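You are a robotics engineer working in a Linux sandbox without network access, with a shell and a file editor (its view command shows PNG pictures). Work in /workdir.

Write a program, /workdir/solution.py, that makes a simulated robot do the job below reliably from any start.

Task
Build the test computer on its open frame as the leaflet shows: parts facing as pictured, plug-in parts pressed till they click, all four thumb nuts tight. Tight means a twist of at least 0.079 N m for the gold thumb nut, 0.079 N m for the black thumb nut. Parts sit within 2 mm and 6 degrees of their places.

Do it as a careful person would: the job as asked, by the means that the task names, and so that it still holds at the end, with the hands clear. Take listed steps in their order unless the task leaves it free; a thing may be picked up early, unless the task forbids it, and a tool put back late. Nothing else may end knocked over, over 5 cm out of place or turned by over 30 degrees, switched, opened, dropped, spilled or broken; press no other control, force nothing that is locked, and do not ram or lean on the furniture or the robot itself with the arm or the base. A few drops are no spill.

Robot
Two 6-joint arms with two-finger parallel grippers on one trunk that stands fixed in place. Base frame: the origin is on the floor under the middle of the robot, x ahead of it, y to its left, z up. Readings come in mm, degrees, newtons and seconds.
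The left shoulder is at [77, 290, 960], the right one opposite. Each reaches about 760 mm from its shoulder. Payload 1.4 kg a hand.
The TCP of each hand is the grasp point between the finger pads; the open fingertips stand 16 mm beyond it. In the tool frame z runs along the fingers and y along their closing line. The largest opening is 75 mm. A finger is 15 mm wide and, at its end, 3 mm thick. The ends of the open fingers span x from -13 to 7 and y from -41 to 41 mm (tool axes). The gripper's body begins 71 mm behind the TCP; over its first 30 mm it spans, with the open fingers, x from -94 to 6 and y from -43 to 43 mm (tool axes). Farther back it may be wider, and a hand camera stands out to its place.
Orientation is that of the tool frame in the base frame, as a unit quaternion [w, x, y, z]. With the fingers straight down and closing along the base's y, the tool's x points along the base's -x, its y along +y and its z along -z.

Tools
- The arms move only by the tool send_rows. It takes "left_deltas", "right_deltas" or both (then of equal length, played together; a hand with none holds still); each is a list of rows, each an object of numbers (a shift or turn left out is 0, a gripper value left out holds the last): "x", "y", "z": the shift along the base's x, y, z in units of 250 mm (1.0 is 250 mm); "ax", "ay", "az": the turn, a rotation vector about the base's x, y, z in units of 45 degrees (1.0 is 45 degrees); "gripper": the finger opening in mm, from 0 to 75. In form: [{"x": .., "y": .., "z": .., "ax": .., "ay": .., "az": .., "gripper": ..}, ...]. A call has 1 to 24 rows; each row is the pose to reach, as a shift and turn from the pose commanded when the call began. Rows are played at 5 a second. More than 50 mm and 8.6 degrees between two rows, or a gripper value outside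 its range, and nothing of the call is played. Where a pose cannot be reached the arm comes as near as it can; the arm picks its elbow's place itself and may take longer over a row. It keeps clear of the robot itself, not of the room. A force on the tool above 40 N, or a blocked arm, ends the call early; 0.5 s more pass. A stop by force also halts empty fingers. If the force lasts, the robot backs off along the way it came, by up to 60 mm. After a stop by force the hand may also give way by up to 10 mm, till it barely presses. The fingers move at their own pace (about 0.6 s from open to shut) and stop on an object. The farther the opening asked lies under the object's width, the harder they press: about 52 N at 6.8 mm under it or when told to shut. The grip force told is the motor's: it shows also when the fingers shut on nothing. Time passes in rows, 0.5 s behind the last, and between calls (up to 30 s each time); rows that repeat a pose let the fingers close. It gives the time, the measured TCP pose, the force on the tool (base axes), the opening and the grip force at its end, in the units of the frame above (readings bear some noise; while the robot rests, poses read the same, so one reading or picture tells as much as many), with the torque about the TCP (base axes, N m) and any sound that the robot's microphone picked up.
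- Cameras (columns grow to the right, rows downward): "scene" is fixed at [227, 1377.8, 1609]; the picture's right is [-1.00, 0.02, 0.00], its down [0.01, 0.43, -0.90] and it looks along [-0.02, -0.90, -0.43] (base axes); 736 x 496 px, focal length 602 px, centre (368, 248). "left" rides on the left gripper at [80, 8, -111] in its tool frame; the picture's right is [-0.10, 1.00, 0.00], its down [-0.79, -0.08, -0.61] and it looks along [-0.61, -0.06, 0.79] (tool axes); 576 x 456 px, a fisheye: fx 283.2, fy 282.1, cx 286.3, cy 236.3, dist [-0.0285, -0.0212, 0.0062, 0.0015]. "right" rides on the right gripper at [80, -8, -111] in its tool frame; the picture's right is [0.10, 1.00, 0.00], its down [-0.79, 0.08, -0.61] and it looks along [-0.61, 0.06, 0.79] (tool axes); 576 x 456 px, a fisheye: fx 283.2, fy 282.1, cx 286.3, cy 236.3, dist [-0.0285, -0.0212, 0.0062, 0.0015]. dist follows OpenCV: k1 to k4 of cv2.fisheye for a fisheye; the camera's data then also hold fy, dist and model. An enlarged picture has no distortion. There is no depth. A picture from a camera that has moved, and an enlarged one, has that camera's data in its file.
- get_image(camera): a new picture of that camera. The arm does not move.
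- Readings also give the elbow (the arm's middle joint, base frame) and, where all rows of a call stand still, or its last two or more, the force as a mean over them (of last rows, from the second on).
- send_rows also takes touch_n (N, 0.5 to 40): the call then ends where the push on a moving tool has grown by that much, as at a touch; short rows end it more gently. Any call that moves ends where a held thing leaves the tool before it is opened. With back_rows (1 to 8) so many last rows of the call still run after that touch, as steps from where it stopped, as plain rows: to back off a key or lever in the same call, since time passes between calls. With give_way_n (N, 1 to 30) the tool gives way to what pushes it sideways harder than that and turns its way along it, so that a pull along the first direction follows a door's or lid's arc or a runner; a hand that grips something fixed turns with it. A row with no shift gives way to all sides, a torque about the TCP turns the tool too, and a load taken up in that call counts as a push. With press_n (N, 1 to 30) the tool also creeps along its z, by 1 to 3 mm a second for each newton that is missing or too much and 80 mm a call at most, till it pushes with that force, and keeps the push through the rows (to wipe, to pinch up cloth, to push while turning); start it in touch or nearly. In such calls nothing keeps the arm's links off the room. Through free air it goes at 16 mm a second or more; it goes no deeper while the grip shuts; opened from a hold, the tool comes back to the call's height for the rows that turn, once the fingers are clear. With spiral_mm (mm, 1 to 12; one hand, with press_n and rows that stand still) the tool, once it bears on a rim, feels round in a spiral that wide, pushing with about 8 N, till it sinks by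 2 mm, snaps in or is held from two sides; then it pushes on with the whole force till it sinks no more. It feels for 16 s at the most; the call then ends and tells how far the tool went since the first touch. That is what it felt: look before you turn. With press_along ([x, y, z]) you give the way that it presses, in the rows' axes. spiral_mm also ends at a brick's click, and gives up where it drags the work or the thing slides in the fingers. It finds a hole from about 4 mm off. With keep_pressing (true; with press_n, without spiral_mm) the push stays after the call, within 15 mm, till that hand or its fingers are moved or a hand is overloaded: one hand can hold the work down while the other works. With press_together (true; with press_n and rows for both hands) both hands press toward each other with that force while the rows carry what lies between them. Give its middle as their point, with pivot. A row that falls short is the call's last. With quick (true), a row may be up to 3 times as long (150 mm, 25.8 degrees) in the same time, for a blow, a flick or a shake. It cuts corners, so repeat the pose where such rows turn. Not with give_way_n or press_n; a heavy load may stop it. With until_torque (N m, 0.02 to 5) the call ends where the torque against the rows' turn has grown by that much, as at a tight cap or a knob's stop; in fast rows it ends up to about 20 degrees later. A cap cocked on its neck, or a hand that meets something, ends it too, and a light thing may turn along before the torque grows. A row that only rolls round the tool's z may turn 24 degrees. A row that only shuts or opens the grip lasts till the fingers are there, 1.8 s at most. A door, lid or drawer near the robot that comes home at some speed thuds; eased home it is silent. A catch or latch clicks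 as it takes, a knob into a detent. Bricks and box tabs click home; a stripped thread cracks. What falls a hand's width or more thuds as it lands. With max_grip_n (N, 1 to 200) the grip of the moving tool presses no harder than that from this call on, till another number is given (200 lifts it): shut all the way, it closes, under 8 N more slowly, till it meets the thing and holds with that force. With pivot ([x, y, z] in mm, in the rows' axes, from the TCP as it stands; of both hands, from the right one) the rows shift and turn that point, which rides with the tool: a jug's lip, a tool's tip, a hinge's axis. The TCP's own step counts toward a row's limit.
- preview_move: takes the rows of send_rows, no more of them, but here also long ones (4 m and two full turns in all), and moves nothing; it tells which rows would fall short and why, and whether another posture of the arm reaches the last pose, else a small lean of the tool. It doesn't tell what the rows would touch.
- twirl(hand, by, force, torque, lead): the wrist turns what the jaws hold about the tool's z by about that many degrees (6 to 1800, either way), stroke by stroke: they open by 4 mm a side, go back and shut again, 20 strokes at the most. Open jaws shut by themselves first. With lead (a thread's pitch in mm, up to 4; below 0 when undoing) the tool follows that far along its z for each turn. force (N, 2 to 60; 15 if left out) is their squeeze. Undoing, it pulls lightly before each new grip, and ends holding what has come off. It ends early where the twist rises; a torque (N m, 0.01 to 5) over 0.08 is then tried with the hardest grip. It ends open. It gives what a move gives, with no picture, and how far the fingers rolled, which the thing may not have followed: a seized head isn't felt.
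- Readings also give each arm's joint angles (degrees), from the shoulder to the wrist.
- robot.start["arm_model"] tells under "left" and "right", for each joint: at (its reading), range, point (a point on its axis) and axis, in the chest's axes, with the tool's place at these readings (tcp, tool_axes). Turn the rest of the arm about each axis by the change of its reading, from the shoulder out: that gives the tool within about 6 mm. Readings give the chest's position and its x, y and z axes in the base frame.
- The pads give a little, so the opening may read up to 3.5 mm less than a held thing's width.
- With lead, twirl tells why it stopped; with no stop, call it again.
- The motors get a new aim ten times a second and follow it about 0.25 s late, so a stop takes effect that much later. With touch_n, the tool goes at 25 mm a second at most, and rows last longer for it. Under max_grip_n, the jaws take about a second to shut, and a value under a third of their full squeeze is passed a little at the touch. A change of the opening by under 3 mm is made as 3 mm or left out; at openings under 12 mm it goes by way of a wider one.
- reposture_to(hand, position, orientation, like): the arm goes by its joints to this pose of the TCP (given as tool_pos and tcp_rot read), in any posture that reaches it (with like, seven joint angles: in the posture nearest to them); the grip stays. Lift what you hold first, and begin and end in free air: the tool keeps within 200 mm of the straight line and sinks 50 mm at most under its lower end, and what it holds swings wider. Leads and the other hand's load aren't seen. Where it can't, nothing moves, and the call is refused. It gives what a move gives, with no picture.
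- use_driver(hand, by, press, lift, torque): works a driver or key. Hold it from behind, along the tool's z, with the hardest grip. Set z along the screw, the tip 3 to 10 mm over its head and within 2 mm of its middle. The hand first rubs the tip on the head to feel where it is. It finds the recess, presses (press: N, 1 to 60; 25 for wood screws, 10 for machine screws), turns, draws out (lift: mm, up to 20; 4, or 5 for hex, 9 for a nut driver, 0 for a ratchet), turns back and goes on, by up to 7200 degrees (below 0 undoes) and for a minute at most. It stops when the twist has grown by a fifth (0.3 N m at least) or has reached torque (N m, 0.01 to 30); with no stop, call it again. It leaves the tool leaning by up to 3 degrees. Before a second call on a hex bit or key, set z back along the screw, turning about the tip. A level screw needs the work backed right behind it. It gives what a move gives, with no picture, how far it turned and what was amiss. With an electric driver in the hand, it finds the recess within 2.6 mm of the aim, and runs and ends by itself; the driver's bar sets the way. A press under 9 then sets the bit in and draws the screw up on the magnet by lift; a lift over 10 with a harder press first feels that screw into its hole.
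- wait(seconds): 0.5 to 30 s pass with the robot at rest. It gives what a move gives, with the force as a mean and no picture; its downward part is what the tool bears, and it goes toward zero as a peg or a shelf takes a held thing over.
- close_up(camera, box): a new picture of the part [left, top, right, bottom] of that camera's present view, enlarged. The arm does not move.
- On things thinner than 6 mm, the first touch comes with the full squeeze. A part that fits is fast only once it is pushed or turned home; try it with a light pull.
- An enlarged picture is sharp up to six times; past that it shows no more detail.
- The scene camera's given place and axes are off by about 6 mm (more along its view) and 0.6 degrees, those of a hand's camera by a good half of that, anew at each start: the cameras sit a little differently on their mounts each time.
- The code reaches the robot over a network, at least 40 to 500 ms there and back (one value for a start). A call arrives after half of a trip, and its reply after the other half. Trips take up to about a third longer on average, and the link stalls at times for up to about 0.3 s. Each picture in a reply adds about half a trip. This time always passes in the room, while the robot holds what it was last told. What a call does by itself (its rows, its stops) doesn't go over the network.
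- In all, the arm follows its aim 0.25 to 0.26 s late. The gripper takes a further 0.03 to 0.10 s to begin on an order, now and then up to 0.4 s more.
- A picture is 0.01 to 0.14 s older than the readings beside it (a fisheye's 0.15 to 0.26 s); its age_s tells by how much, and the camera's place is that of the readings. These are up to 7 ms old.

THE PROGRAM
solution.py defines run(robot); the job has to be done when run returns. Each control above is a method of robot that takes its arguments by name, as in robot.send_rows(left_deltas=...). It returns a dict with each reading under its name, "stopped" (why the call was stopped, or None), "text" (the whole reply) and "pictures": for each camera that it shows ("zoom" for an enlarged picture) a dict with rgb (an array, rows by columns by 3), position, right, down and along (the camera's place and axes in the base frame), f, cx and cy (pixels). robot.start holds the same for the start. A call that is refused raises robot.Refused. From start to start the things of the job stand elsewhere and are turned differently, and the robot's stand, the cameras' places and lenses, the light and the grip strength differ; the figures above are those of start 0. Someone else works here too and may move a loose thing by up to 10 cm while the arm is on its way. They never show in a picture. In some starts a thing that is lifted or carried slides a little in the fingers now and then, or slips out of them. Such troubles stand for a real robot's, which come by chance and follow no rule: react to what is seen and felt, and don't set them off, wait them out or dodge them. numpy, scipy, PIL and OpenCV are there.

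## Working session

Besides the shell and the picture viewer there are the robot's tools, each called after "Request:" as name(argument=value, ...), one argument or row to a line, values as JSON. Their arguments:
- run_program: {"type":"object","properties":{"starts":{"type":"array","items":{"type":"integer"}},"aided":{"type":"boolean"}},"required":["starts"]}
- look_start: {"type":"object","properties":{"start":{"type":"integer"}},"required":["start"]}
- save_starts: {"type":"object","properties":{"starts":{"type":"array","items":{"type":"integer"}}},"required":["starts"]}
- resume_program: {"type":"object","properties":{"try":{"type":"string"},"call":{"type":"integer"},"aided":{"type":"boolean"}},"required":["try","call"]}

Start 0 reads:
t: 0.0
left_tool_pos: [307.8, 126.9, 1010.4]
left_tcp_rot: [0.0, 0.001, 1.0, -0.006]
left_ft_force: [0.1, -0.2, 0.1]
left_moment: [-0.01, 0.0, -0.01]
left_gripper_width: 75.0
left_gripper_force: 0.0
left_joint angles: [30.4, 14.9, 0.0, 80.7, 84.0, 89.4, 30.3]
left_elbow: [136.0, 255.1, 1214.9]
right_tool_pos: [306.7, -132.1, 959.7]
right_tcp_rot: [0.003, 0.001, 1.0, 0.007]
right_ft_force: [0.3, 0.3, 0.2]
right_moment: [-0.02, -0.01, 0.0]
right_gripper_width: 75.0
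right_gripper_force: 0.1
right_joint angles: [29.8, 13.3, 0.0, 94.2, 71.7, 89.5, 29.8]
right_elbow: [130.0, -260.1, 1217.2]
chest position: [0.0, -0.0, 960.0]
chest axes: [[1.0, -0.0002, 0.0], [0.0002, 1.0, 0.0], [0.0, 0.0, 1.0]]
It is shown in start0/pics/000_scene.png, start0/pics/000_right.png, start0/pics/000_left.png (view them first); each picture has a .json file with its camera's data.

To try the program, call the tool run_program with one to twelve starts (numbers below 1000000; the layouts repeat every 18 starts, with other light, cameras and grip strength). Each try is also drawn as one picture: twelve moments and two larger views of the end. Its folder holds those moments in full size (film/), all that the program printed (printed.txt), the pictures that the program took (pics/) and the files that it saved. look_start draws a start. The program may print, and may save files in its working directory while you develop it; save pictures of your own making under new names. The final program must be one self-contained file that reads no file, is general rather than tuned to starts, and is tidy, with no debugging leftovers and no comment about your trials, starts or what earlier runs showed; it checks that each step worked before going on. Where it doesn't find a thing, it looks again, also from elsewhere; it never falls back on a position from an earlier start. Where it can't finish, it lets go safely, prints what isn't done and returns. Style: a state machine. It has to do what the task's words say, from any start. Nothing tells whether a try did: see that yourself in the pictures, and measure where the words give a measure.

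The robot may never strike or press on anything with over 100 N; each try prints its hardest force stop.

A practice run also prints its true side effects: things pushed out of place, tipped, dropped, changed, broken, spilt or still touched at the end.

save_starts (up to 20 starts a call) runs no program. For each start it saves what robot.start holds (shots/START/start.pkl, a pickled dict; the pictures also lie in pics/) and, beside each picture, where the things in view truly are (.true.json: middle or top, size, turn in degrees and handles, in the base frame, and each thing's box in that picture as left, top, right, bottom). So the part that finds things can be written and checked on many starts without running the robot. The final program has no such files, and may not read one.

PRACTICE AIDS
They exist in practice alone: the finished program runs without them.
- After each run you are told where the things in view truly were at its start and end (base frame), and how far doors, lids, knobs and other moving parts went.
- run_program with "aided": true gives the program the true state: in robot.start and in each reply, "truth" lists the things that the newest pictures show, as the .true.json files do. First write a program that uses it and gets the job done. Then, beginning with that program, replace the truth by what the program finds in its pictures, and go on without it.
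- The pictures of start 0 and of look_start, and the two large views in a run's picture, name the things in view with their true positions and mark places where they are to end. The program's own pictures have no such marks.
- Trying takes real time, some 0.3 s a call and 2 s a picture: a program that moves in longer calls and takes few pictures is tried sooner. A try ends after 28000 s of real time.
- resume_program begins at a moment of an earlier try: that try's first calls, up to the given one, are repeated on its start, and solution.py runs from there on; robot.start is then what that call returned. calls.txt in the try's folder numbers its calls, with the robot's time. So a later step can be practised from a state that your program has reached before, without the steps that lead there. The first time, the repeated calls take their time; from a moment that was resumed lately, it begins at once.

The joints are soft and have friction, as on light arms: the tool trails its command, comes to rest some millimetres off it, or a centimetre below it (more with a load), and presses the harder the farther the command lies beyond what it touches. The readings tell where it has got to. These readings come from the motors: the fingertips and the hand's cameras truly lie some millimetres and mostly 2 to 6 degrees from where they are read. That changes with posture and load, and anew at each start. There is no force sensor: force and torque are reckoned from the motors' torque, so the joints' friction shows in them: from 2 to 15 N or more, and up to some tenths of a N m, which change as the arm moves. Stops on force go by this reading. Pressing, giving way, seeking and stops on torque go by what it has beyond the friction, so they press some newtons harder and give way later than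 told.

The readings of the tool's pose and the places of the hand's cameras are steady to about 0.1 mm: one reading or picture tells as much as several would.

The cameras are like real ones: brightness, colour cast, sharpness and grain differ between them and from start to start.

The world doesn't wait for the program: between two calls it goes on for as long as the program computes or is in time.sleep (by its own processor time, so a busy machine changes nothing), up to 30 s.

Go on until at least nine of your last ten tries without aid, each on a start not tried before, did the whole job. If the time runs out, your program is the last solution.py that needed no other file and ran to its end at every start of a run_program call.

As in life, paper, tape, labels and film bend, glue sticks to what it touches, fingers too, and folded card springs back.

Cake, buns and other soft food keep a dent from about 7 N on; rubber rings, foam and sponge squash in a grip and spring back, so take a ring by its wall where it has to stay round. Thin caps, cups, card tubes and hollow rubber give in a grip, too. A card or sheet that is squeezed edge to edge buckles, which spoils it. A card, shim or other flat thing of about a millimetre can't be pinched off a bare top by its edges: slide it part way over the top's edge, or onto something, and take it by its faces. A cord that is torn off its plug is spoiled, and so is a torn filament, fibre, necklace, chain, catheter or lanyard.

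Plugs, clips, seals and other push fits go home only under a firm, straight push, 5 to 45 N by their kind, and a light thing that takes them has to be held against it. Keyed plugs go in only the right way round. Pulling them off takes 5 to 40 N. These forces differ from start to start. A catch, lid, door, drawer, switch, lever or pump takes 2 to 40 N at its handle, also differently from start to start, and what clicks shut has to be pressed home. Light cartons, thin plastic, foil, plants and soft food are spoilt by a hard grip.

```bash
cd /workdir; ls -laR . | head -50; nproc; free -g; python3 -c "import cv2, numpy, scipy; print(cv2.__version__, numpy.__version__, scipy.__version__)"; cat start0/pics/*.json
```

```text
.:
total 16
drwxr-xr-x  4 agent agent 4096 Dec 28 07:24 .
drwxr-xr-x 22 root  root  4096 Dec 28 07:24 ..
drwxr-xr-x  2 agent agent 4096 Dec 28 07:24 pics
drwxr-xr-x  3 agent agent 4096 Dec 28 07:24 start0

./pics:
total 8
drwxr-xr-x 2 agent agent 4096 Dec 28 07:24 .
drwxr-xr-x 4 agent agent 4096 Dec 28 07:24 ..

./start0:
total 12
drwxr-xr-x 3 agent agent 4096 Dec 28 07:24 .
drwxr-xr-x 4 agent agent 4096 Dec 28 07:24 ..
drwxr-xr-x 2 agent agent 4096 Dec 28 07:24 pics

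./start0/pics:
total 1424
drwxr-xr-x 2 agent agent   4096 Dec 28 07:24 .
drwxr-xr-x 3 agent agent   4096 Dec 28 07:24 ..
-rw-r--r-- 1 agent agent    273 Jan  1  1970 000_left.json
-rw-r--r-- 1 agent agent 403788 Jan  1  1970 000_left.png
-rw-r--r-- 1 agent agent    273 Jan  1  1970 000_right.json
-rw-r--r-- 1 agent agent 411058 Jan  1  1970 000_right.png
-rw-r--r-- 1 agent agent    195 Jan  1  1970 000_scene.json
-rw-r--r-- 1 agent agent 617009 Jan  1  1970 000_scene.png
2
               total        used        free      shared  buff/cache   available
Mem:               3           0           3           0           0           3
Swap:              0           0           0
4.12.0 2.3.5 1.16.1
{"position": [227.3, 136.9, 1121.5], "right": [0.0994, 0.995, -0.011], "down": [0.7866, -0.0717, 0.6132], "along": [0.6093, -0.0696, -0.7898], "f": 283.2, "cx": 286.3, "cy": 236.3, "fy": 282.1, "dist": [-0.0285, -0.0212, 0.0062, 0.0015], "model": "fisheye", "age_s": 0.216}{"position": [225.9, -141.1, 1069.7], "right": [-0.0963, 0.9953, 0.0127], "down": [0.7826, 0.0678, 0.6188], "along": [0.615, 0.0695, -0.7855], "f": 283.2, "cx": 286.3, "cy": 236.3, "fy": 282.1, "dist": [-0.0285, -0.0212, 0.0062, 0.0015], "model": "fisheye", "age_s": 0.183}{"position": [227.0, 1377.8, 1609.0], "right": [-0.9998, 0.02, 0.0], "down": [0.0085, 0.4257, -0.9048], "along": [-0.0181, -0.9046, -0.4258], "f": 602.2, "cx": 368.0, "cy": 248.0, "age_s": 0.107}
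```

View /workdir/start0/pics/000_scene.png

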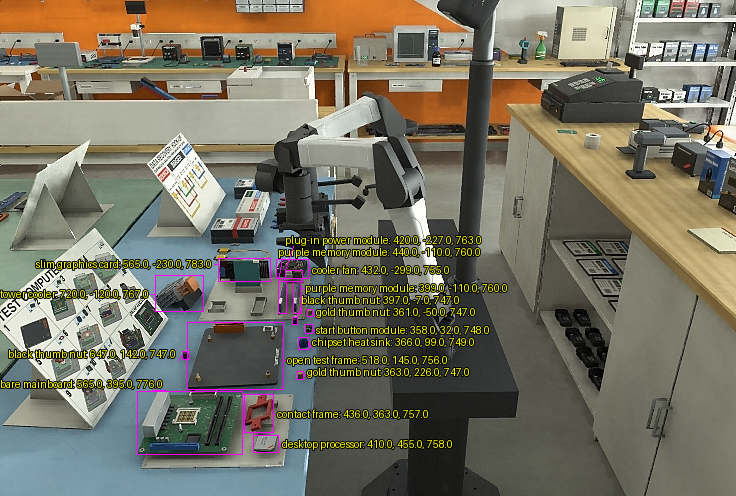

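View /workdir/start0/pics/000_right.png

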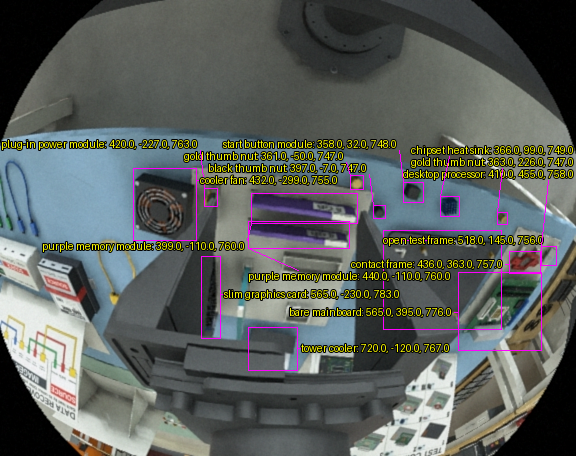

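View /workdir/start0/pics/000_left.png

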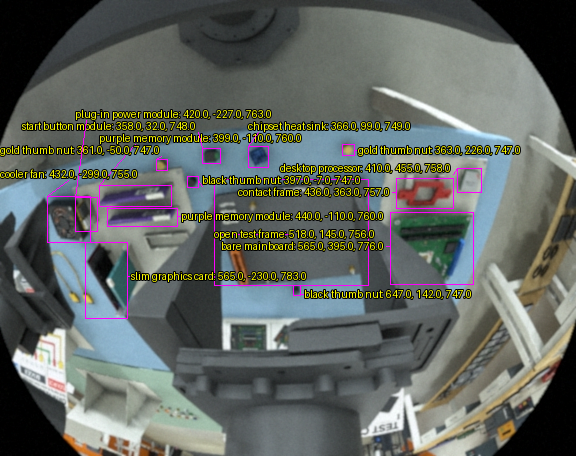

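Request:
save_starts(
  starts=[0,1,2,3,4,5,6,7,8,9,10,11,12,13,14,15,16,17],
)

```text
shots/0: start.pkl, pics/000_scene.true.json, pics/000_right.true.json, pics/000_left.true.json
shots/1: start.pkl, pics/000_scene.true.json, pics/000_right.true.json, pics/000_left.true.json
shots/2: start.pkl, pics/000_scene.true.json, pics/000_right.true.json, pics/000_left.true.json
shots/3: start.pkl, pics/000_scene.true.json, pics/000_right.true.json, pics/000_left.true.json
shots/4: start.pkl, pics/000_scene.true.json, pics/000_right.true.json, pics/000_left.true.json
shots/5: start.pkl, pics/000_scene.true.json, pics/000_right.true.json, pics/000_left.true.json
shots/6: start.pkl, pics/000_scene.true.json, pics/000_right.true.json, pics/000_left.true.json
shots/7: start.pkl, pics/000_scene.true.json, pics/000_right.true.json, pics/000_left.true.json
shots/8: start.pkl, pics/000_scene.true.json, pics/000_right.true.json, pics/000_left.true.json
shots/9: start.pkl, pics/000_scene.true.json, pics/000_right.true.json, pics/000_left.true.json
shots/10: start.pkl, pics/000_scene.true.json, pics/000_right.true.json, pics/000_left.true.json
shots/11: start.pkl, pics/000_scene.true.json, pics/000_right.true.json, pics/000_left.true.json
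shots/12: start.pkl, pics/000_scene.true.json, pics/000_right.true.json, pics/000_left.true.json
shots/13: start.pkl, pics/000_scene.true.json, pics/000_right.true.json, pics/000_left.true.json
shots/14: start.pkl, pics/000_scene.true.json, pics/000_right.true.json, pics/000_left.true.json
shots/15: start.pkl, pics/000_scene.true.json, pics/000_right.true.json, pics/000_left.true.json
shots/16: start.pkl, pics/000_scene.true.json, pics/000_right.true.json, pics/000_left.true.json
shots/17: start.pkl, pics/000_scene.true.json, pics/000_right.true.json, pics/000_left.true.json
```

Request:
look_start(
  start=1,
)

```text
t: 0.0
left_tool_pos: [265.8, 460.3, 956.6]
left_tcp_rot: [-0.001, -0.001, 1.0, 0.005]
left_ft_force: [-0.5, -0.6, -0.2]
left_moment: [0.02, 0.01, 0.01]
left_gripper_width: 75.0
left_gripper_force: 0.0
left_joint angles: [-32.4, 5.4, 0.0, 104.3, 70.1, 90.6, -32.3]
left_elbow: [98.1, 324.0, 1222.9]
right_tool_pos: [289.1, -165.4, 1004.8]
right_tcp_rot: [-0.001, 0.0, 1.0, 0.005]
right_ft_force: [0.2, 0.6, -1.0]
right_moment: [0.0, 0.0, 0.02]
right_gripper_width: 75.0
right_gripper_force: 0.0
right_joint angles: [25.9, 7.2, 0.0, 91.3, 81.4, 89.5, 25.9]
right_elbow: [106.9, -277.1, 1221.9]
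chest position: [0.0, 0.0, 960.0]
chest axes: [[1.0, -0.0002, 0.0], [0.0002, 1.0, 0.0], [0.0, 0.0, 1.0]]
pictures: runs/002_start1/pics/000_scene.png, runs/002_start1/pics/000_right.png, runs/002_start1/pics/000_left.png
```

```bash
cd /workdir; ls -R shots/0 runs; cat shots/0/pics/000_scene.true.json; echo; python3 -c "
import pickle
d=pickle.load(open('shots/0/start.pkl','rb'))
for k,v in d.items():
    if k=='pictures':
        for c,p in v.items(): print(c,{a:(b if a!='rgb' else b.shape) for a,b in p.items()})
    else: print(k,v)
"
```

```text
runs:
002_start1

runs/002_start1:
pics

runs/002_start1/pics:
000_left.json
000_left.png
000_right.json
000_right.png
000_scene.json
000_scene.png

shots/0:
pics
start.pkl

shots/0/pics:
000_left.json
000_left.png
000_left.true.json
000_right.json
000_right.png
000_right.true.json
000_scene.json
000_scene.png
000_scene.true.json
{"time_s": 0.0, "things": [{"name": "open test frame", "centre": [518.0, 145.0, 756.0], "size": [238.0, 198.0, 33.0], "yaw": -87.0, "tilt": 0, "foot_top_z": [740.0, 773.0], "box": [187, 322, 283, 389]}, {"name": "bare mainboard", "centre": [565.0, 395.0, 776.0], "size": [170.0, 170.0, 32.0], "yaw": -90.0, "tilt": 0, "foot_top_z": [760.0, 792.0], "box": [137, 391, 242, 454]}, {"name": "desktop processor", "centre": [410.0, 455.0, 758.0], "size": [40.0, 40.0, 5.0], "yaw": -95.0, "tilt": 0, "foot_top_z": [756.0, 761.0], "box": [253, 435, 278, 452]}, {"name": "contact frame", "centre": [436.0, 363.0, 757.0], "size": [102.0, 54.0, 7.0], "yaw": -90.0, "tilt": 20, "foot_top_z": [744.0, 769.0], "box": [244, 394, 273, 432]}, {"name": "gold thumb nut", "centre": [363.0, 226.0, 747.0], "size": [14.0, 14.0, 15.0], "yaw": -22.0, "tilt": 0, "foot_top_z": [740.0, 755.0], "box": [297, 371, 303, 379]}, {"name": "black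 thumb nut", "centre": [397.0, -7.0, 747.0], "size": [14.0, 14.0, 15.0], "yaw": 172.0, "tilt": 0, "foot_top_z": [740.0, 755.0], "box": [292, 317, 297, 324]}, {"name": "purple memory module", "centre": [399.0, -110.0, 760.0], "size": [133.0, 7.0, 33.0], "yaw": -90.0, "tilt": 3, "foot_top_z": [744.0, 777.0], "box": [293, 281, 301, 313]}, {"name": "gold thumb nut", "centre": [361.0, -50.0, 747.0], "size": [14.0, 14.0, 15.0], "yaw": 178.0, "tilt": 0, "foot_top_z": [740.0, 755.0], "box": [307, 309, 312, 316]}, {"name": "black thumb nut", "centre": [647.0, 142.0, 747.0], "size": [14.0, 14.0, 15.0], "yaw": -165.0, "tilt": 0, "foot_top_z": [740.0, 755.0], "box": [182, 351, 189, 359]}, {"name": "purple memory module", "centre": [440.0, -110.0, 760.0], "size": [133.0, 7.0, 33.0], "yaw": -90.0, "tilt": 3, "foot_top_z": [744.0, 777.0], "box": [278, 281, 286, 313]}, {"name": "chipset heat sink", "centre": [366.0, 99.0, 749.0], "size": [20.0, 20.0, 18.0], "yaw": 111.0, "tilt": 0, "foot_top_z": [740.0, 758.0], "box": [298, 337, 308, 349]}, {"name": "start button module", "centre": [358.0, 32.0, 748.0], "size": [16.0, 16.0, 21.0], "yaw": 87.0, "tilt": 90, "foot_top_z": [740.0, 756.0], "box": [305, 324, 312, 333]}, {"name": "plug-in power module", "centre": [420.0, -227.0, 763.0], "size": [9.0, 50.0, 38.0], "yaw": -90.0, "tilt": 0, "foot_top_z": [744.0, 782.0], "box": [285, 270, 302, 281]}, {"name": "tower cooler", "centre": [720.0, -120.0, 767.0], "size": [87.0, 68.0, 106.0], "yaw": 80.0, "tilt": 118, "foot_top_z": [712.0, 822.0], "box": [155, 275, 203, 311]}, {"name": "cooler fan", "centre": [432.0, -299.0, 755.0], "size": [80.0, 25.0, 80.0], "yaw": -7.0, "tilt": 93, "foot_top_z": [740.0, 769.0], "box": [276, 259, 308, 278]}, {"name": "slim graphics card", "centre": [565.0, -230.0, 783.0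], "size": [19.0, 144.0, 78.0], "yaw": -90.0, "tilt": 0, "foot_top_z": [744.0, 822.0], "box": [218, 258, 270, 281]}]}
stopped None
text t: 0.0
left_tool_pos: [307.8, 126.9, 1010.4]
left_tcp_rot: [0.0, 0.001, 1.0, -0.006]
left_ft_force: [0.1, -0.2, 0.1]
left_moment: [-0.01, 0.0, -0.01]
left_gripper_width: 75.0
left_gripper_force: 0.0
left_joint angles: [30.4, 14.9, 0.0, 80.7, 84.0, 89.4, 30.3]
left_elbow: [136.0, 255.1, 1214.9]
right_tool_pos: [306.7, -132.1, 959.7]
right_tcp_rot: [0.003, 0.001, 1.0, 0.007]
right_ft_force: [0.3, 0.3, 0.2]
right_moment: [-0.02, -0.01, 0.0]
right_gripper_width: 75.0
right_gripper_force: 0.1
right_joint angles: [29.8, 13.3, 0.0, 94.2, 71.7, 89.5, 29.8]
right_elbow: [130.0, -260.1, 1217.2]
chest position: [0.0, -0.0, 960.0]
chest axes: [[1.0, -0.0002, 0.0], [0.0002, 1.0, 0.0], [0.0, 0.0, 1.0]]
t 0.0
left_tool_pos [307.8, 126.9, 1010.4]
left_tcp_rot [0.0, 0.001, 1.0, -0.006]
left_ft_force [0.1, -0.2, 0.1]
left_moment [-0.01, 0.0, -0.01]
left_gripper_width 75.0
left_gripper_force 0.0
left_joint angles [30.4, 14.9, 0.0, 80.7, 84.0, 89.4, 30.3]
left_elbow [136.0, 255.1, 1214.9]
right_tool_pos [306.7, -132.1, 959.7]
right_tcp_rot [0.003, 0.001, 1.0, 0.007]
right_ft_force [0.3, 0.3, 0.2]
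right_moment [-0.02, -0.01, 0.0]
right_gripper_width 75.0
right_gripper_force 0.1
right_joint angles [29.8, 13.3, 0.0, 94.2, 71.7, 89.5, 29.8]
right_elbow [130.0, -260.1, 1217.2]
chest position [0.0, -0.0, 960.0]
chest axes [[1.0, -0.0002, 0.0], [0.0002, 1.0, 0.0], [0.0, 0.0, 1.0]]
scene {'position': array([ 227. , 1377.8, 1609. ]), 'right': array([-0.9998,  0.02  ,  0.    ]), 'down': array([ 0.0085,  0.4257, -0.9048]), 'along': array([-0.0181, -0.9046, -0.4258]), 'f': 602.2, 'cx': 368.0, 'cy': 248.0, 'age_s': 0.107, 'rgb': (496, 736, 3)}
right {'position': array([ 225.9, -141.1, 1069.7]), 'right': array([-0.0963,  0.9953,  0.0127]), 'down': array([0.7826, 0.0678, 0.6188]), 'along': array([ 0.615 ,  0.0695, -0.7855]), 'f': 283.2, 'cx': 286.3, 'cy': 236.3, 'fy': 282.1, 'dist': array([-0.0285, -0.0212,  0.0062,  0.0015]), 'model': 'fisheye', 'age_s': 0.183, 'rgb': (456, 576, 3)}
left {'position': array([ 227.3,  136.9, 1121.5]), 'right': array([ 0.0994,  0.995 , -0.011 ]), 'down': array([ 0.7866, -0.0717,  0.6132]), 'along': array([ 0.6093, -0.0696, -0.7898]), 'f': 283.2, 'cx': 286.3, 'cy': 236.3, 'fy': 282.1, 'dist': array([-0.0285, -0.0212,  0.0062,  0.0015]), 'model': 'fisheye', 'age_s': 0.216, 'rgb': (456, 576, 3)}
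arm_model {'left': {'at': [30.38, 14.92, 0.01, 80.71, 84.02, 89.44, 30.29], 'range': [[-148.0, 173.0], [-88.0, 118.0], [0.0, 0.0], [2.0, 175.0], [-88.0, 88.0], [2.0, 178.0], [-118.0, 118.0]], 'point': [[60.0, 300.0, -40.9], [77.2, 289.9, 0.0], [77.2, 289.9, 0.0], [135.9, 255.5, 255.1], [351.3, 129.2, 290.7], [385.8, 109.0, 217.0], [351.7, 128.6, 181.4]], 'axis': [[0.0, 0.0, -1.0], [0.5058, 0.8627, 0.0], [0.0, 0.0, 0.0], [0.5058, 0.8627, 0.0], [0.5058, 0.8627, 0.0], [0.8627, -0.5058, 0.006], [-0.0002, 0.0115, 0.9999]], 'slides': [False, False, False, False, False, False, False], 'tcp': [307.7, 127.1, 50.4], 'tool_axes': [[-1.0, 0.0016, -0.0002], [0.0016, 0.9999, -0.0115], [0.0002, -0.0115, -0.9999]]}, 'right': {'at': [29.8, 13.34, 0.0, 94.2, 71.74, 89.55, 29.85], 'range': [[-148.0, 173.0], [-88.0, 118.0], [0.0, 0.0], [2.0, 175.0], [-88.0, 88.0], [2.0, 178.0], [-118.0, 118.0]], 'point': [[60.0, -300.0, -40.9], [77.3, -290.0, 0.0], [77.3, -290.0, 0.0], [130.2, -259.8, 256.9], [348.6, -134.7, 240.2], [383.7, -114.6, 166.7], [349.7, -133.8, 131.0]], 'axis': [[0.0, 0.0, 1.0], [-0.497, 0.8677, 0.0], [0.0, 0.0, 0.0], [-0.497, 0.8677, 0.0], [-0.497, 0.8677, 0.0], [-0.8677, -0.497, -0.0126], [0.007, 0.0131, -0.9999]], 'slides': [False, False, False, False, False, False, False], 'tcp': [306.6, -132.0, -0.3], 'tool_axes': [[-1.0, 0.0008, -0.007], [0.0007, 0.9999, 0.0131], [0.007, 0.0131, -0.9999]]}}
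```

View /workdir/runs/002_start1/pics/000_scene.png

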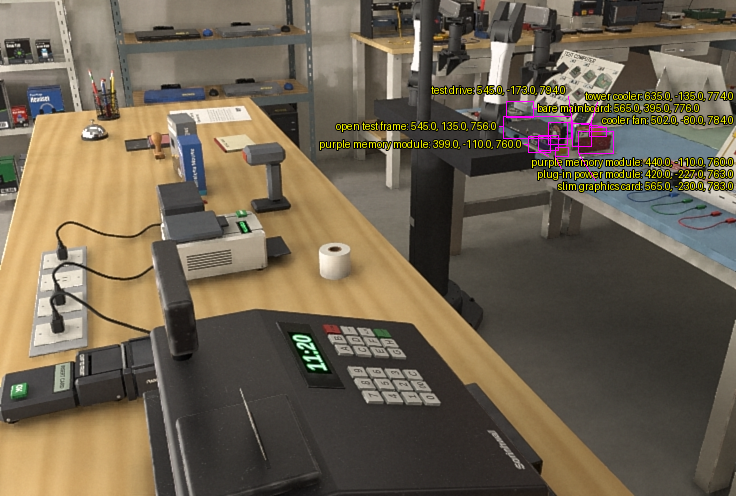

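```bash
cd /workdir; cat > tab.py <<'E'
import json,glob,pickle,sys
for s in map(int,sys.argv[1:]):
    d=pickle.load(open(f'shots/{s}/start.pkl','rb'))
    print('==',s,'scene',d['pictures']['scene']['position'],d['pictures']['scene']['f'],'L',d['left_tool_pos'],'R',d['right_tool_pos'],'chest',d['chest position'], d['chest axes'][0])
    seen={}
    for c in ('scene','left','right'):
        for t in json.load(open(f'shots/{s}/pics/000_{c}.true.json'))['things']:
            seen[(t['name'],tuple(t['centre']))]=t
    for k,t in sorted(seen.items()):
        print('  %-22s'%t['name'],t['centre'],t['size'],t['yaw'],t['tilt'],t['foot_top_z'],{a:b for a,b in t.items() if a not in('name','centre','size','yaw','tilt','foot_top_z','box')} or '')
E
python3 tab.py 0 1 2 3 4 5 6 7 8
```

```text
== 0 scene [ 227.  1377.8 1609. ] 602.2 L [307.8, 126.9, 1010.4] R [306.7, -132.1, 959.7] chest [0.0, -0.0, 960.0] [1.0, -0.0002, 0.0]
  bare mainboard         [565.0, 395.0, 776.0] [170.0, 170.0, 32.0] -90.0 0 [760.0, 792.0] 
  black thumb nut        [397.0, -7.0, 747.0] [14.0, 14.0, 15.0] 172.0 0 [740.0, 755.0] 
  black thumb nut        [647.0, 142.0, 747.0] [14.0, 14.0, 15.0] -165.0 0 [740.0, 755.0] 
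  chipset heat sink      [366.0, 99.0, 749.0] [20.0, 20.0, 18.0] 111.0 0 [740.0, 758.0] 
  contact frame          [436.0, 363.0, 757.0] [102.0, 54.0, 7.0] -90.0 20 [744.0, 769.0] 
  cooler fan             [432.0, -299.0, 755.0] [80.0, 25.0, 80.0] -7.0 93 [740.0, 769.0] 
  desktop processor      [410.0, 455.0, 758.0] [40.0, 40.0, 5.0] -95.0 0 [756.0, 761.0] 
  gold thumb nut         [361.0, -50.0, 747.0] [14.0, 14.0, 15.0] 178.0 0 [740.0, 755.0] 
  gold thumb nut         [363.0, 226.0, 747.0] [14.0, 14.0, 15.0] -22.0 0 [740.0, 755.0] 
  open test frame        [518.0, 145.0, 756.0] [238.0, 198.0, 33.0] -87.0 0 [740.0, 773.0] 
  plug-in power module   [420.0, -227.0, 763.0] [9.0, 50.0, 38.0] -90.0 0 [744.0, 782.0] 
  purple memory module   [399.0, -110.0, 760.0] [133.0, 7.0, 33.0] -90.0 3 [744.0, 777.0] 
  purple memory module   [440.0, -110.0, 760.0] [133.0, 7.0, 33.0] -90.0 3 [744.0, 777.0] 
  slim graphics card     [565.0, -230.0, 783.0] [19.0, 144.0, 78.0] -90.0 0 [744.0, 822.0] 
  start button module    [358.0, 32.0, 748.0] [16.0, 16.0, 21.0] 87.0 90 [740.0, 756.0] 
  tower cooler           [720.0, -120.0, 767.0] [87.0, 68.0, 106.0] 80.0 118 [712.0, 822.0] 
== 1 scene [-1127.9 -2288.7  1533.8] 681.4 L [265.8, 460.3, 956.6] R [289.1, -165.4, 1004.8] chest [0.0, 0.0, 960.0] [1.0, -0.0002, 0.0]
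  bare mainboard         [565.0, 395.0, 776.0] [170.0, 170.0, 32.0] -90.0 0 [760.0, 792.0] 
  black thumb nut        [358.0, 394.0, 747.0] [14.0, 14.0, 15.0] 42.0 0 [740.0, 755.0] 
  chipset heat sink      [502.0, 280.0, 749.0] [20.0, 20.0, 18.0] 0.0 0 [740.0, 758.0] 
  contact frame          [418.0, 364.0, 759.0] [102.0, 54.0, 7.0] -89.0 0 [756.0, 763.0] 
  cooler fan             [502.0, -80.0, 784.0] [80.0, 25.0, 80.0] -90.0 0 [744.0, 824.0] 
  desktop processor      [418.0, 459.0, 758.0] [40.0, 40.0, 5.0] -86.0 0 [756.0, 761.0] 
  gold thumb nut         [385.0, 123.0, 747.0] [14.0, 14.0, 15.0] 5.0 0 [740.0, 755.0] 
  gold thumb nut         [414.0, 247.0, 747.0] [14.0, 14.0, 15.0] 67.0 0 [740.0, 755.0] 
  open test frame        [545.0, 135.0, 756.0] [238.0, 198.0, 33.0] -90.0 0 [740.0, 773.0] 
  plug-in power module   [420.0, -227.0, 763.0] [9.0, 50.0, 38.0] -90.0 0 [744.0, 782.0] 
  purple memory module   [399.0, -110.0, 760.0] [133.0, 7.0, 33.0] -90.0 3 [744.0, 777.0] 
  purple memory module   [440.0, -110.0, 760.0] [133.0, 7.0, 33.0] -90.0 3 [744.0, 777.0] 
  slim graphics card     [565.0, -230.0, 783.0] [19.0, 144.0, 78.0] -90.0 0 [744.0, 822.0] 
  start button module    [404.0, 59.0, 748.0] [16.0, 16.0, 21.0] 116.0 90 [740.0, 756.0] 
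  test drive             [545.0, -173.0, 794.0] [7.0, 70.0, 100.0] -90.0 0 [744.0, 844.0] 
  tower cooler           [635.0, -135.0, 774.0] [87.0, 68.0, 106.0] 156.0 109 [725.0, 824.0] 
== 2 scene [ -718.2 -2933.3  1427.6] 641.7 L [298.8, 401.0, 956.9] R [347.8, -289.5, 960.1] chest [-0.0, -0.1, 960.1] [1.0, -0.0002, 0.0]
  bare mainboard         [615.0, 245.0, 776.0] [170.0, 170.0, 32.0] -90.0 0 [760.0, 792.0] 
  black thumb nut        [409.0, 111.0, 747.0] [14.0, 14.0, 15.0] 18.0 0 [740.0, 755.0] 
  black thumb nut        [765.0, 193.0, 747.0] [14.0, 14.0, 15.0] -139.0 0 [740.0, 755.0] 
  chipset heat sink      [461.0, -30.0, 749.0] [20.0, 20.0, 18.0] 79.0 0 [740.0, 758.0] 
  contact frame          [465.0, 215.0, 759.0] [102.0, 54.0, 7.0] -90.0 0 [756.0, 763.0] 
  cooler fan             [552.0, -230.0, 784.0] [80.0, 25.0, 80.0] -90.0 0 [744.0, 824.0] 
  desktop processor      [465.0, 305.0, 758.0] [40.0, 40.0, 5.0] -90.0 0 [756.0, 761.0] 
  gold thumb nut         [433.0, -66.0, 747.0] [14.0, 14.0, 15.0] -87.0 0 [740.0, 755.0] 
  gold thumb nut         [474.0, 399.0, 747.0] [14.0, 14.0, 15.0] 77.0 0 [740.0, 755.0] 
  open test frame        [622.0, 2.0, 756.0] [238.0, 198.0, 33.0] -107.0 0 [740.0, 773.0] 
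  plug-in power module   [470.0, -377.0, 763.0] [9.0, 50.0, 38.0] -90.0 0 [744.0, 782.0] 
  purple memory module   [449.0, -260.0, 760.0] [133.0, 7.0, 33.0] -90.0 3 [744.0, 777.0] 
  purple memory module   [490.0, -260.0, 760.0] [133.0, 7.0, 33.0] -90.0 3 [744.0, 777.0] 
  slim graphics card     [615.0, -380.0, 783.0] [19.0, 144.0, 78.0] -90.0 0 [744.0, 822.0] 
  start button module    [434.0, 31.0, 748.0] [16.0, 16.0, 21.0] -67.0 90 [740.0, 756.0] 
  tower cooler           [480.0, -462.0, 767.0] [87.0, 68.0, 106.0] -88.0 118 [712.0, 822.0] 
== 3 scene [ -37.9 1164.5 1430.8] 455.2 L [264.5, 458.8, 955.8] R [259.7, -464.4, 991.0] chest [-0.0, 0.0, 960.1] [1.0, -0.0002, 0.0]
  bare mainboard         [615.0, 395.0, 776.0] [170.0, 170.0, 32.0] -90.0 0 [760.0, 792.0] 
  black thumb nut        [456.0, 192.0, 747.0] [14.0, 14.0, 15.0] -5.0 0 [740.0, 755.0] 
  black thumb nut        [475.0, 539.0, 747.0] [14.0, 14.0, 15.0] -17.0 0 [740.0, 755.0] 
  chipset heat sink      [456.0, 107.0, 749.0] [20.0, 20.0, 18.0] -180.0 0 [740.0, 758.0] 
  contact frame          [482.0, 361.0, 758.0] [102.0, 54.0, 7.0] -87.0 22 [743.0, 773.0] 
  cooler fan             [397.0, -178.0, 754.0] [80.0, 25.0, 80.0] 84.0 85 [738.0, 771.0] 
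  desktop processor      [465.0, 455.0, 758.0] [40.0, 40.0, 5.0] -90.0 0 [756.0, 761.0] 
  gold thumb nut         [407.0, 345.0, 747.0] [14.0, 14.0, 15.0] 113.0 0 [740.0, 755.0] 
  gold thumb nut         [419.0, 259.0, 747.0] [14.0, 14.0, 15.0] -172.0 0 [740.0, 755.0] 
  open test frame        [595.0, 135.0, 756.0] [238.0, 198.0, 33.0] -90.0 0 [740.0, 773.0] 
  plug-in power module   [470.0, -227.0, 763.0] [9.0, 50.0, 38.0] -90.0 0 [744.0, 782.0] 
  purple memory module   [449.0, -110.0, 760.0] [133.0, 7.0, 33.0] -90.0 3 [744.0, 777.0] 
  purple memory module   [490.0, -110.0, 760.0] [133.0, 7.0, 33.0] -90.0 3 [744.0, 777.0] 
  slim graphics card     [615.0, -230.0, 783.0] [19.0, 144.0, 78.0] -90.0 0 [744.0, 822.0] 
  start button module    [748.0, 275.0, 748.0] [16.0, 16.0, 21.0] -97.0 90 [740.0, 756.0] 
  tower cooler           [547.0, -327.0, 767.0] [87.0, 68.0, 106.0] 19.0 118 [712.0, 822.0] 
== 4 scene [-1046.2  1571.2  1651.6] 592.0 L [297.0, 405.7, 956.6] R [280.8, -179.8, 1021.2] chest [-0.1, 0.1, 960.1] [1.0, -0.0002, 0.0]
  bare mainboard         [515.0, 295.0, 776.0] [170.0, 170.0, 32.0] -90.0 0 [760.0, 792.0] 
  black thumb nut        [300.0, -47.0, 747.0] [14.0, 14.0, 15.0] -15.0 0 [740.0, 755.0] 
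  black thumb nut        [309.0, 239.0, 747.0] [14.0, 14.0, 15.0] 68.0 0 [740.0, 755.0] 
  chipset heat sink      [324.0, -89.0, 749.0] [20.0, 20.0, 18.0] 57.0 0 [740.0, 758.0] 
  contact frame          [371.0, 266.0, 759.0] [102.0, 54.0, 7.0] -92.0 0 [756.0, 763.0] 
  cooler fan             [335.0, -436.0, 752.0] [80.0, 25.0, 80.0] 166.0 90 [740.0, 765.0] 
  desktop processor      [365.0, 355.0, 758.0] [40.0, 40.0, 5.0] -90.0 0 [756.0, 761.0] 
  gold thumb nut         [316.0, 162.0, 747.0] [14.0, 14.0, 15.0] -166.0 0 [740.0, 755.0] 
  open test frame        [456.0, 22.0, 756.0] [238.0, 198.0, 33.0] -89.0 0 [740.0, 773.0] 
  plug-in power module   [370.0, -327.0, 763.0] [9.0, 50.0, 38.0] -90.0 0 [744.0, 782.0] 
  purple memory module   [349.0, -210.0, 760.0] [133.0, 7.0, 33.0] -90.0 3 [744.0, 777.0] 
  purple memory module   [390.0, -210.0, 760.0] [133.0, 7.0, 33.0] -90.0 3 [744.0, 777.0] 
  slim graphics card     [515.0, -330.0, 783.0] [19.0, 144.0, 78.0] -90.0 0 [744.0, 822.0] 
  start button module    [623.0, 2.0, 748.0] [16.0, 16.0, 21.0] 107.0 90 [740.0, 756.0] 
  test drive             [495.0, -273.0, 794.0] [7.0, 70.0, 100.0] -90.0 0 [744.0, 844.0] 
  tower cooler           [547.0, -393.0, 769.0] [87.0, 68.0, 106.0] 98.0 118 [712.0, 826.0] 
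== 5 scene [ 389.8 1003.3 1297.9] 494.5 L [279.6, 438.9, 995.2] R [243.0, -484.6, 987.5] chest [-0.1, -0.0, 960.0] [1.0, -0.0002, 0.0]
  bare mainboard         [615.0, 345.0, 776.0] [170.0, 170.0, 32.0] -90.0 0 [760.0, 792.0] 
  black thumb nut        [429.0, 69.0, 747.0] [14.0, 14.0, 15.0] 93.0 0 [740.0, 755.0] 
  black thumb nut        [449.0, 171.0, 747.0] [14.0, 14.0, 15.0] -129.0 0 [740.0, 755.0] 
  chipset heat sink      [432.0, 13.0, 749.0] [20.0, 20.0, 18.0] 159.0 0 [740.0, 758.0] 
  contact frame          [465.0, 310.0, 759.0] [102.0, 54.0, 7.0] -90.0 0 [756.0, 763.0] 
  cooler fan             [552.0, -130.0, 784.0] [80.0, 25.0, 80.0] -90.0 0 [744.0, 824.0] 
  desktop processor      [465.0, 405.0, 758.0] [40.0, 40.0, 5.0] -90.0 0 [756.0, 761.0] 
  gold thumb nut         [390.0, -74.0, 747.0] [14.0, 14.0, 15.0] -19.0 0 [740.0, 755.0] 
  gold thumb nut         [527.0, 230.0, 747.0] [14.0, 14.0, 15.0] 111.0 0 [740.0, 755.0] 
  open test frame        [621.0, 75.0, 756.0] [238.0, 198.0, 33.0] -96.0 0 [740.0, 773.0] 
  plug-in power module   [470.0, -277.0, 763.0] [9.0, 50.0, 38.0] -90.0 0 [744.0, 782.0] 
  purple memory module   [449.0, -160.0, 760.0] [133.0, 7.0, 33.0] -90.0 3 [744.0, 777.0] 
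  purple memory module   [490.0, -160.0, 760.0] [133.0, 7.0, 33.0] -90.0 3 [744.0, 777.0] 
  slim graphics card     [615.0, -280.0, 783.0] [19.0, 144.0, 78.0] -90.0 0 [744.0, 822.0] 
  start button module    [522.0, -359.0, 748.0] [16.0, 16.0, 21.0] -139.0 90 [740.0, 756.0] 
  tower cooler           [728.0, -193.0, 770.0] [87.0, 68.0, 106.0] 167.0 119 [712.0, 827.0] 
== 6 scene [-1103.8 -2649.3  1798.4] 681.4 L [296.6, 407.2, 957.3] R [320.1, -228.9, 981.3] chest [0.1, 0.0, 960.1] [1.0, -0.0002, 0.0]
  bare mainboard         [515.0, 295.0, 776.0] [170.0, 170.0, 32.0] -90.0 0 [760.0, 792.0] 
  black thumb nut        [310.0, -27.0, 747.0] [14.0, 14.0, 15.0] -75.0 0 [740.0, 755.0] 
  black thumb nut        [347.0, 7.0, 747.0] [14.0, 14.0, 15.0] -97.0 0 [740.0, 755.0] 
  chipset heat sink      [297.0, -230.0, 749.0] [20.0, 20.0, 18.0] 53.0 0 [740.0, 758.0] 
  contact frame          [365.0, 260.0, 759.0] [102.0, 54.0, 7.0] -90.0 0 [756.0, 763.0] 
  cooler fan             [534.0, -427.0, 752.0] [80.0, 25.0, 80.0] -5.0 90 [740.0, 765.0] 
  desktop processor      [360.0, 358.0, 758.0] [40.0, 40.0, 5.0] -92.0 0 [756.0, 761.0] 
  gold thumb nut         [635.0, 197.0, 747.0] [14.0, 14.0, 15.0] -111.0 0 [740.0, 755.0] 
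  open test frame        [495.0, 35.0, 756.0] [238.0, 198.0, 33.0] -90.0 0 [740.0, 773.0] 
  plug-in power module   [370.0, -327.0, 763.0] [9.0, 50.0, 38.0] -90.0 0 [744.0, 782.0] 
  purple memory module   [349.0, -210.0, 760.0] [133.0, 7.0, 33.0] -90.0 3 [744.0, 777.0] 
  purple memory module   [390.0, -210.0, 760.0] [133.0, 7.0, 33.0] -90.0 3 [744.0, 777.0] 
  slim graphics card     [515.0, -330.0, 783.0] [19.0, 144.0, 78.0] -90.0 0 [744.0, 822.0] 
  start button module    [308.0, -82.0, 748.0] [16.0, 16.0, 21.0] 54.0 90 [740.0, 756.0] 
  test drive             [495.0, -273.0, 794.0] [7.0, 70.0, 100.0] -90.0 0 [744.0, 844.0] 
  tower cooler           [612.0, -171.0, 773.0] [87.0, 68.0, 106.0] -138.0 109 [720.0, 825.0] 
== 7 scene [ -827.2 -2323.4  1278.9] 584.2 L [308.1, 542.1, 960.9] R [274.2, -445.9, 1020.6] chest [-0.2, -0.0, 960.1] [1.0, -0.0002, 0.0]
  bare mainboard         [615.0, 445.0, 776.0] [170.0, 170.0, 32.0] -90.0 0 [760.0, 792.0] 
  black thumb nut        [440.0, 205.0, 747.0] [14.0, 14.0, 15.0] -49.0 0 [740.0, 755.0] 
  black thumb nut        [484.0, 238.0, 747.0] [14.0, 14.0, 15.0] 176.0 0 [740.0, 755.0] 
  chipset heat sink      [412.0, 83.0, 749.0] [20.0, 20.0, 18.0] 3.0 0 [740.0, 758.0] 
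  contact frame          [475.0, 408.0, 759.0] [102.0, 54.0, 7.0] -89.0 0 [756.0, 763.0] 
  cooler fan             [524.0, -262.0, 755.0] [80.0, 25.0, 80.0] -127.0 89 [740.0, 769.0] 
  desktop processor      [465.0, 501.0, 758.0] [40.0, 40.0, 5.0] -90.0 0 [756.0, 761.0] 
  gold thumb nut         [392.0, 433.0, 747.0] [14.0, 14.0, 15.0] -131.0 0 [740.0, 755.0] 
  gold thumb nut         [472.0, 283.0, 747.0] [14.0, 14.0, 15.0] 124.0 0 [740.0, 755.0] 
  open test frame        [629.0, 186.0, 756.0] [238.0, 198.0, 33.0] -81.0 0 [740.0, 773.0] 
  plug-in power module   [470.0, -177.0, 763.0] [9.0, 50.0, 38.0] -90.0 0 [744.0, 782.0] 
  purple memory module   [449.0, -60.0, 760.0] [133.0, 7.0, 33.0] -90.0 3 [744.0, 777.0] 
  purple memory module   [490.0, -60.0, 760.0] [133.0, 7.0, 33.0] -90.0 3 [744.0, 777.0] 
  slim graphics card     [615.0, -180.0, 783.0] [19.0, 144.0, 78.0] -90.0 0 [744.0, 822.0] 
  start button module    [414.0, -208.0, 748.0] [16.0, 16.0, 21.0] 95.0 90 [740.0, 756.0] 
  tower cooler           [579.0, -35.0, 774.0] [87.0, 68.0, 106.0] -103.0 108 [726.0, 823.0] 
== 8 scene [ -569.8 -2590.6  1426.7] 524.0 L [299.9, 398.7, 955.6] R [292.7, -264.0, 958.8] chest [-0.1, 0.0, 960.0] [1.0, -0.0002, 0.0]
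  bare mainboard         [615.0, 245.0, 776.0] [170.0, 170.0, 32.0] -90.0 0 [760.0, 792.0] 
  black thumb nut        [435.0, -71.0, 747.0] [14.0, 14.0, 15.0] 46.0 0 [740.0, 755.0] 
  chipset heat sink      [396.0, -382.0, 749.0] [20.0, 20.0, 18.0] 22.0 0 [740.0, 758.0] 
  contact frame          [465.0, 210.0, 759.0] [102.0, 54.0, 7.0] -90.0 0 [756.0, 763.0] 
  cooler fan             [552.0, -230.0, 784.0] [80.0, 25.0, 80.0] -90.0 0 [744.0, 824.0] 
  desktop processor      [465.0, 305.0, 758.0] [40.0, 40.0, 5.0] -90.0 0 [756.0, 761.0] 
  gold thumb nut         [420.0, 29.0, 747.0] [14.0, 14.0, 15.0] -152.0 0 [740.0, 755.0] 
  open test frame        [586.0, -5.0, 756.0] [238.0, 198.0, 33.0] -90.0 0 [740.0, 773.0] 
  plug-in power module   [470.0, -377.0, 763.0] [9.0, 50.0, 38.0] -90.0 0 [744.0, 782.0] 
  purple memory module   [449.0, -260.0, 760.0] [133.0, 7.0, 33.0] -90.0 3 [744.0, 777.0] 
  purple memory module   [490.0, -260.0, 760.0] [133.0, 7.0, 33.0] -90.0 3 [744.0, 777.0] 
  slim graphics card     [615.0, -380.0, 783.0] [19.0, 144.0, 78.0] -90.0 0 [744.0, 822.0] 
  start button module    [425.0, -13.0, 748.0] [16.0, 16.0, 21.0] -114.0 90 [740.0, 756.0] 
  test drive             [595.0, -323.0, 794.0] [7.0, 70.0, 100.0] -90.0 0 [744.0, 844.0] 
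  tower cooler           [451.0, -472.0, 767.0] [87.0, 68.0, 106.0] -77.0 118 [712.0, 822.0] 
```

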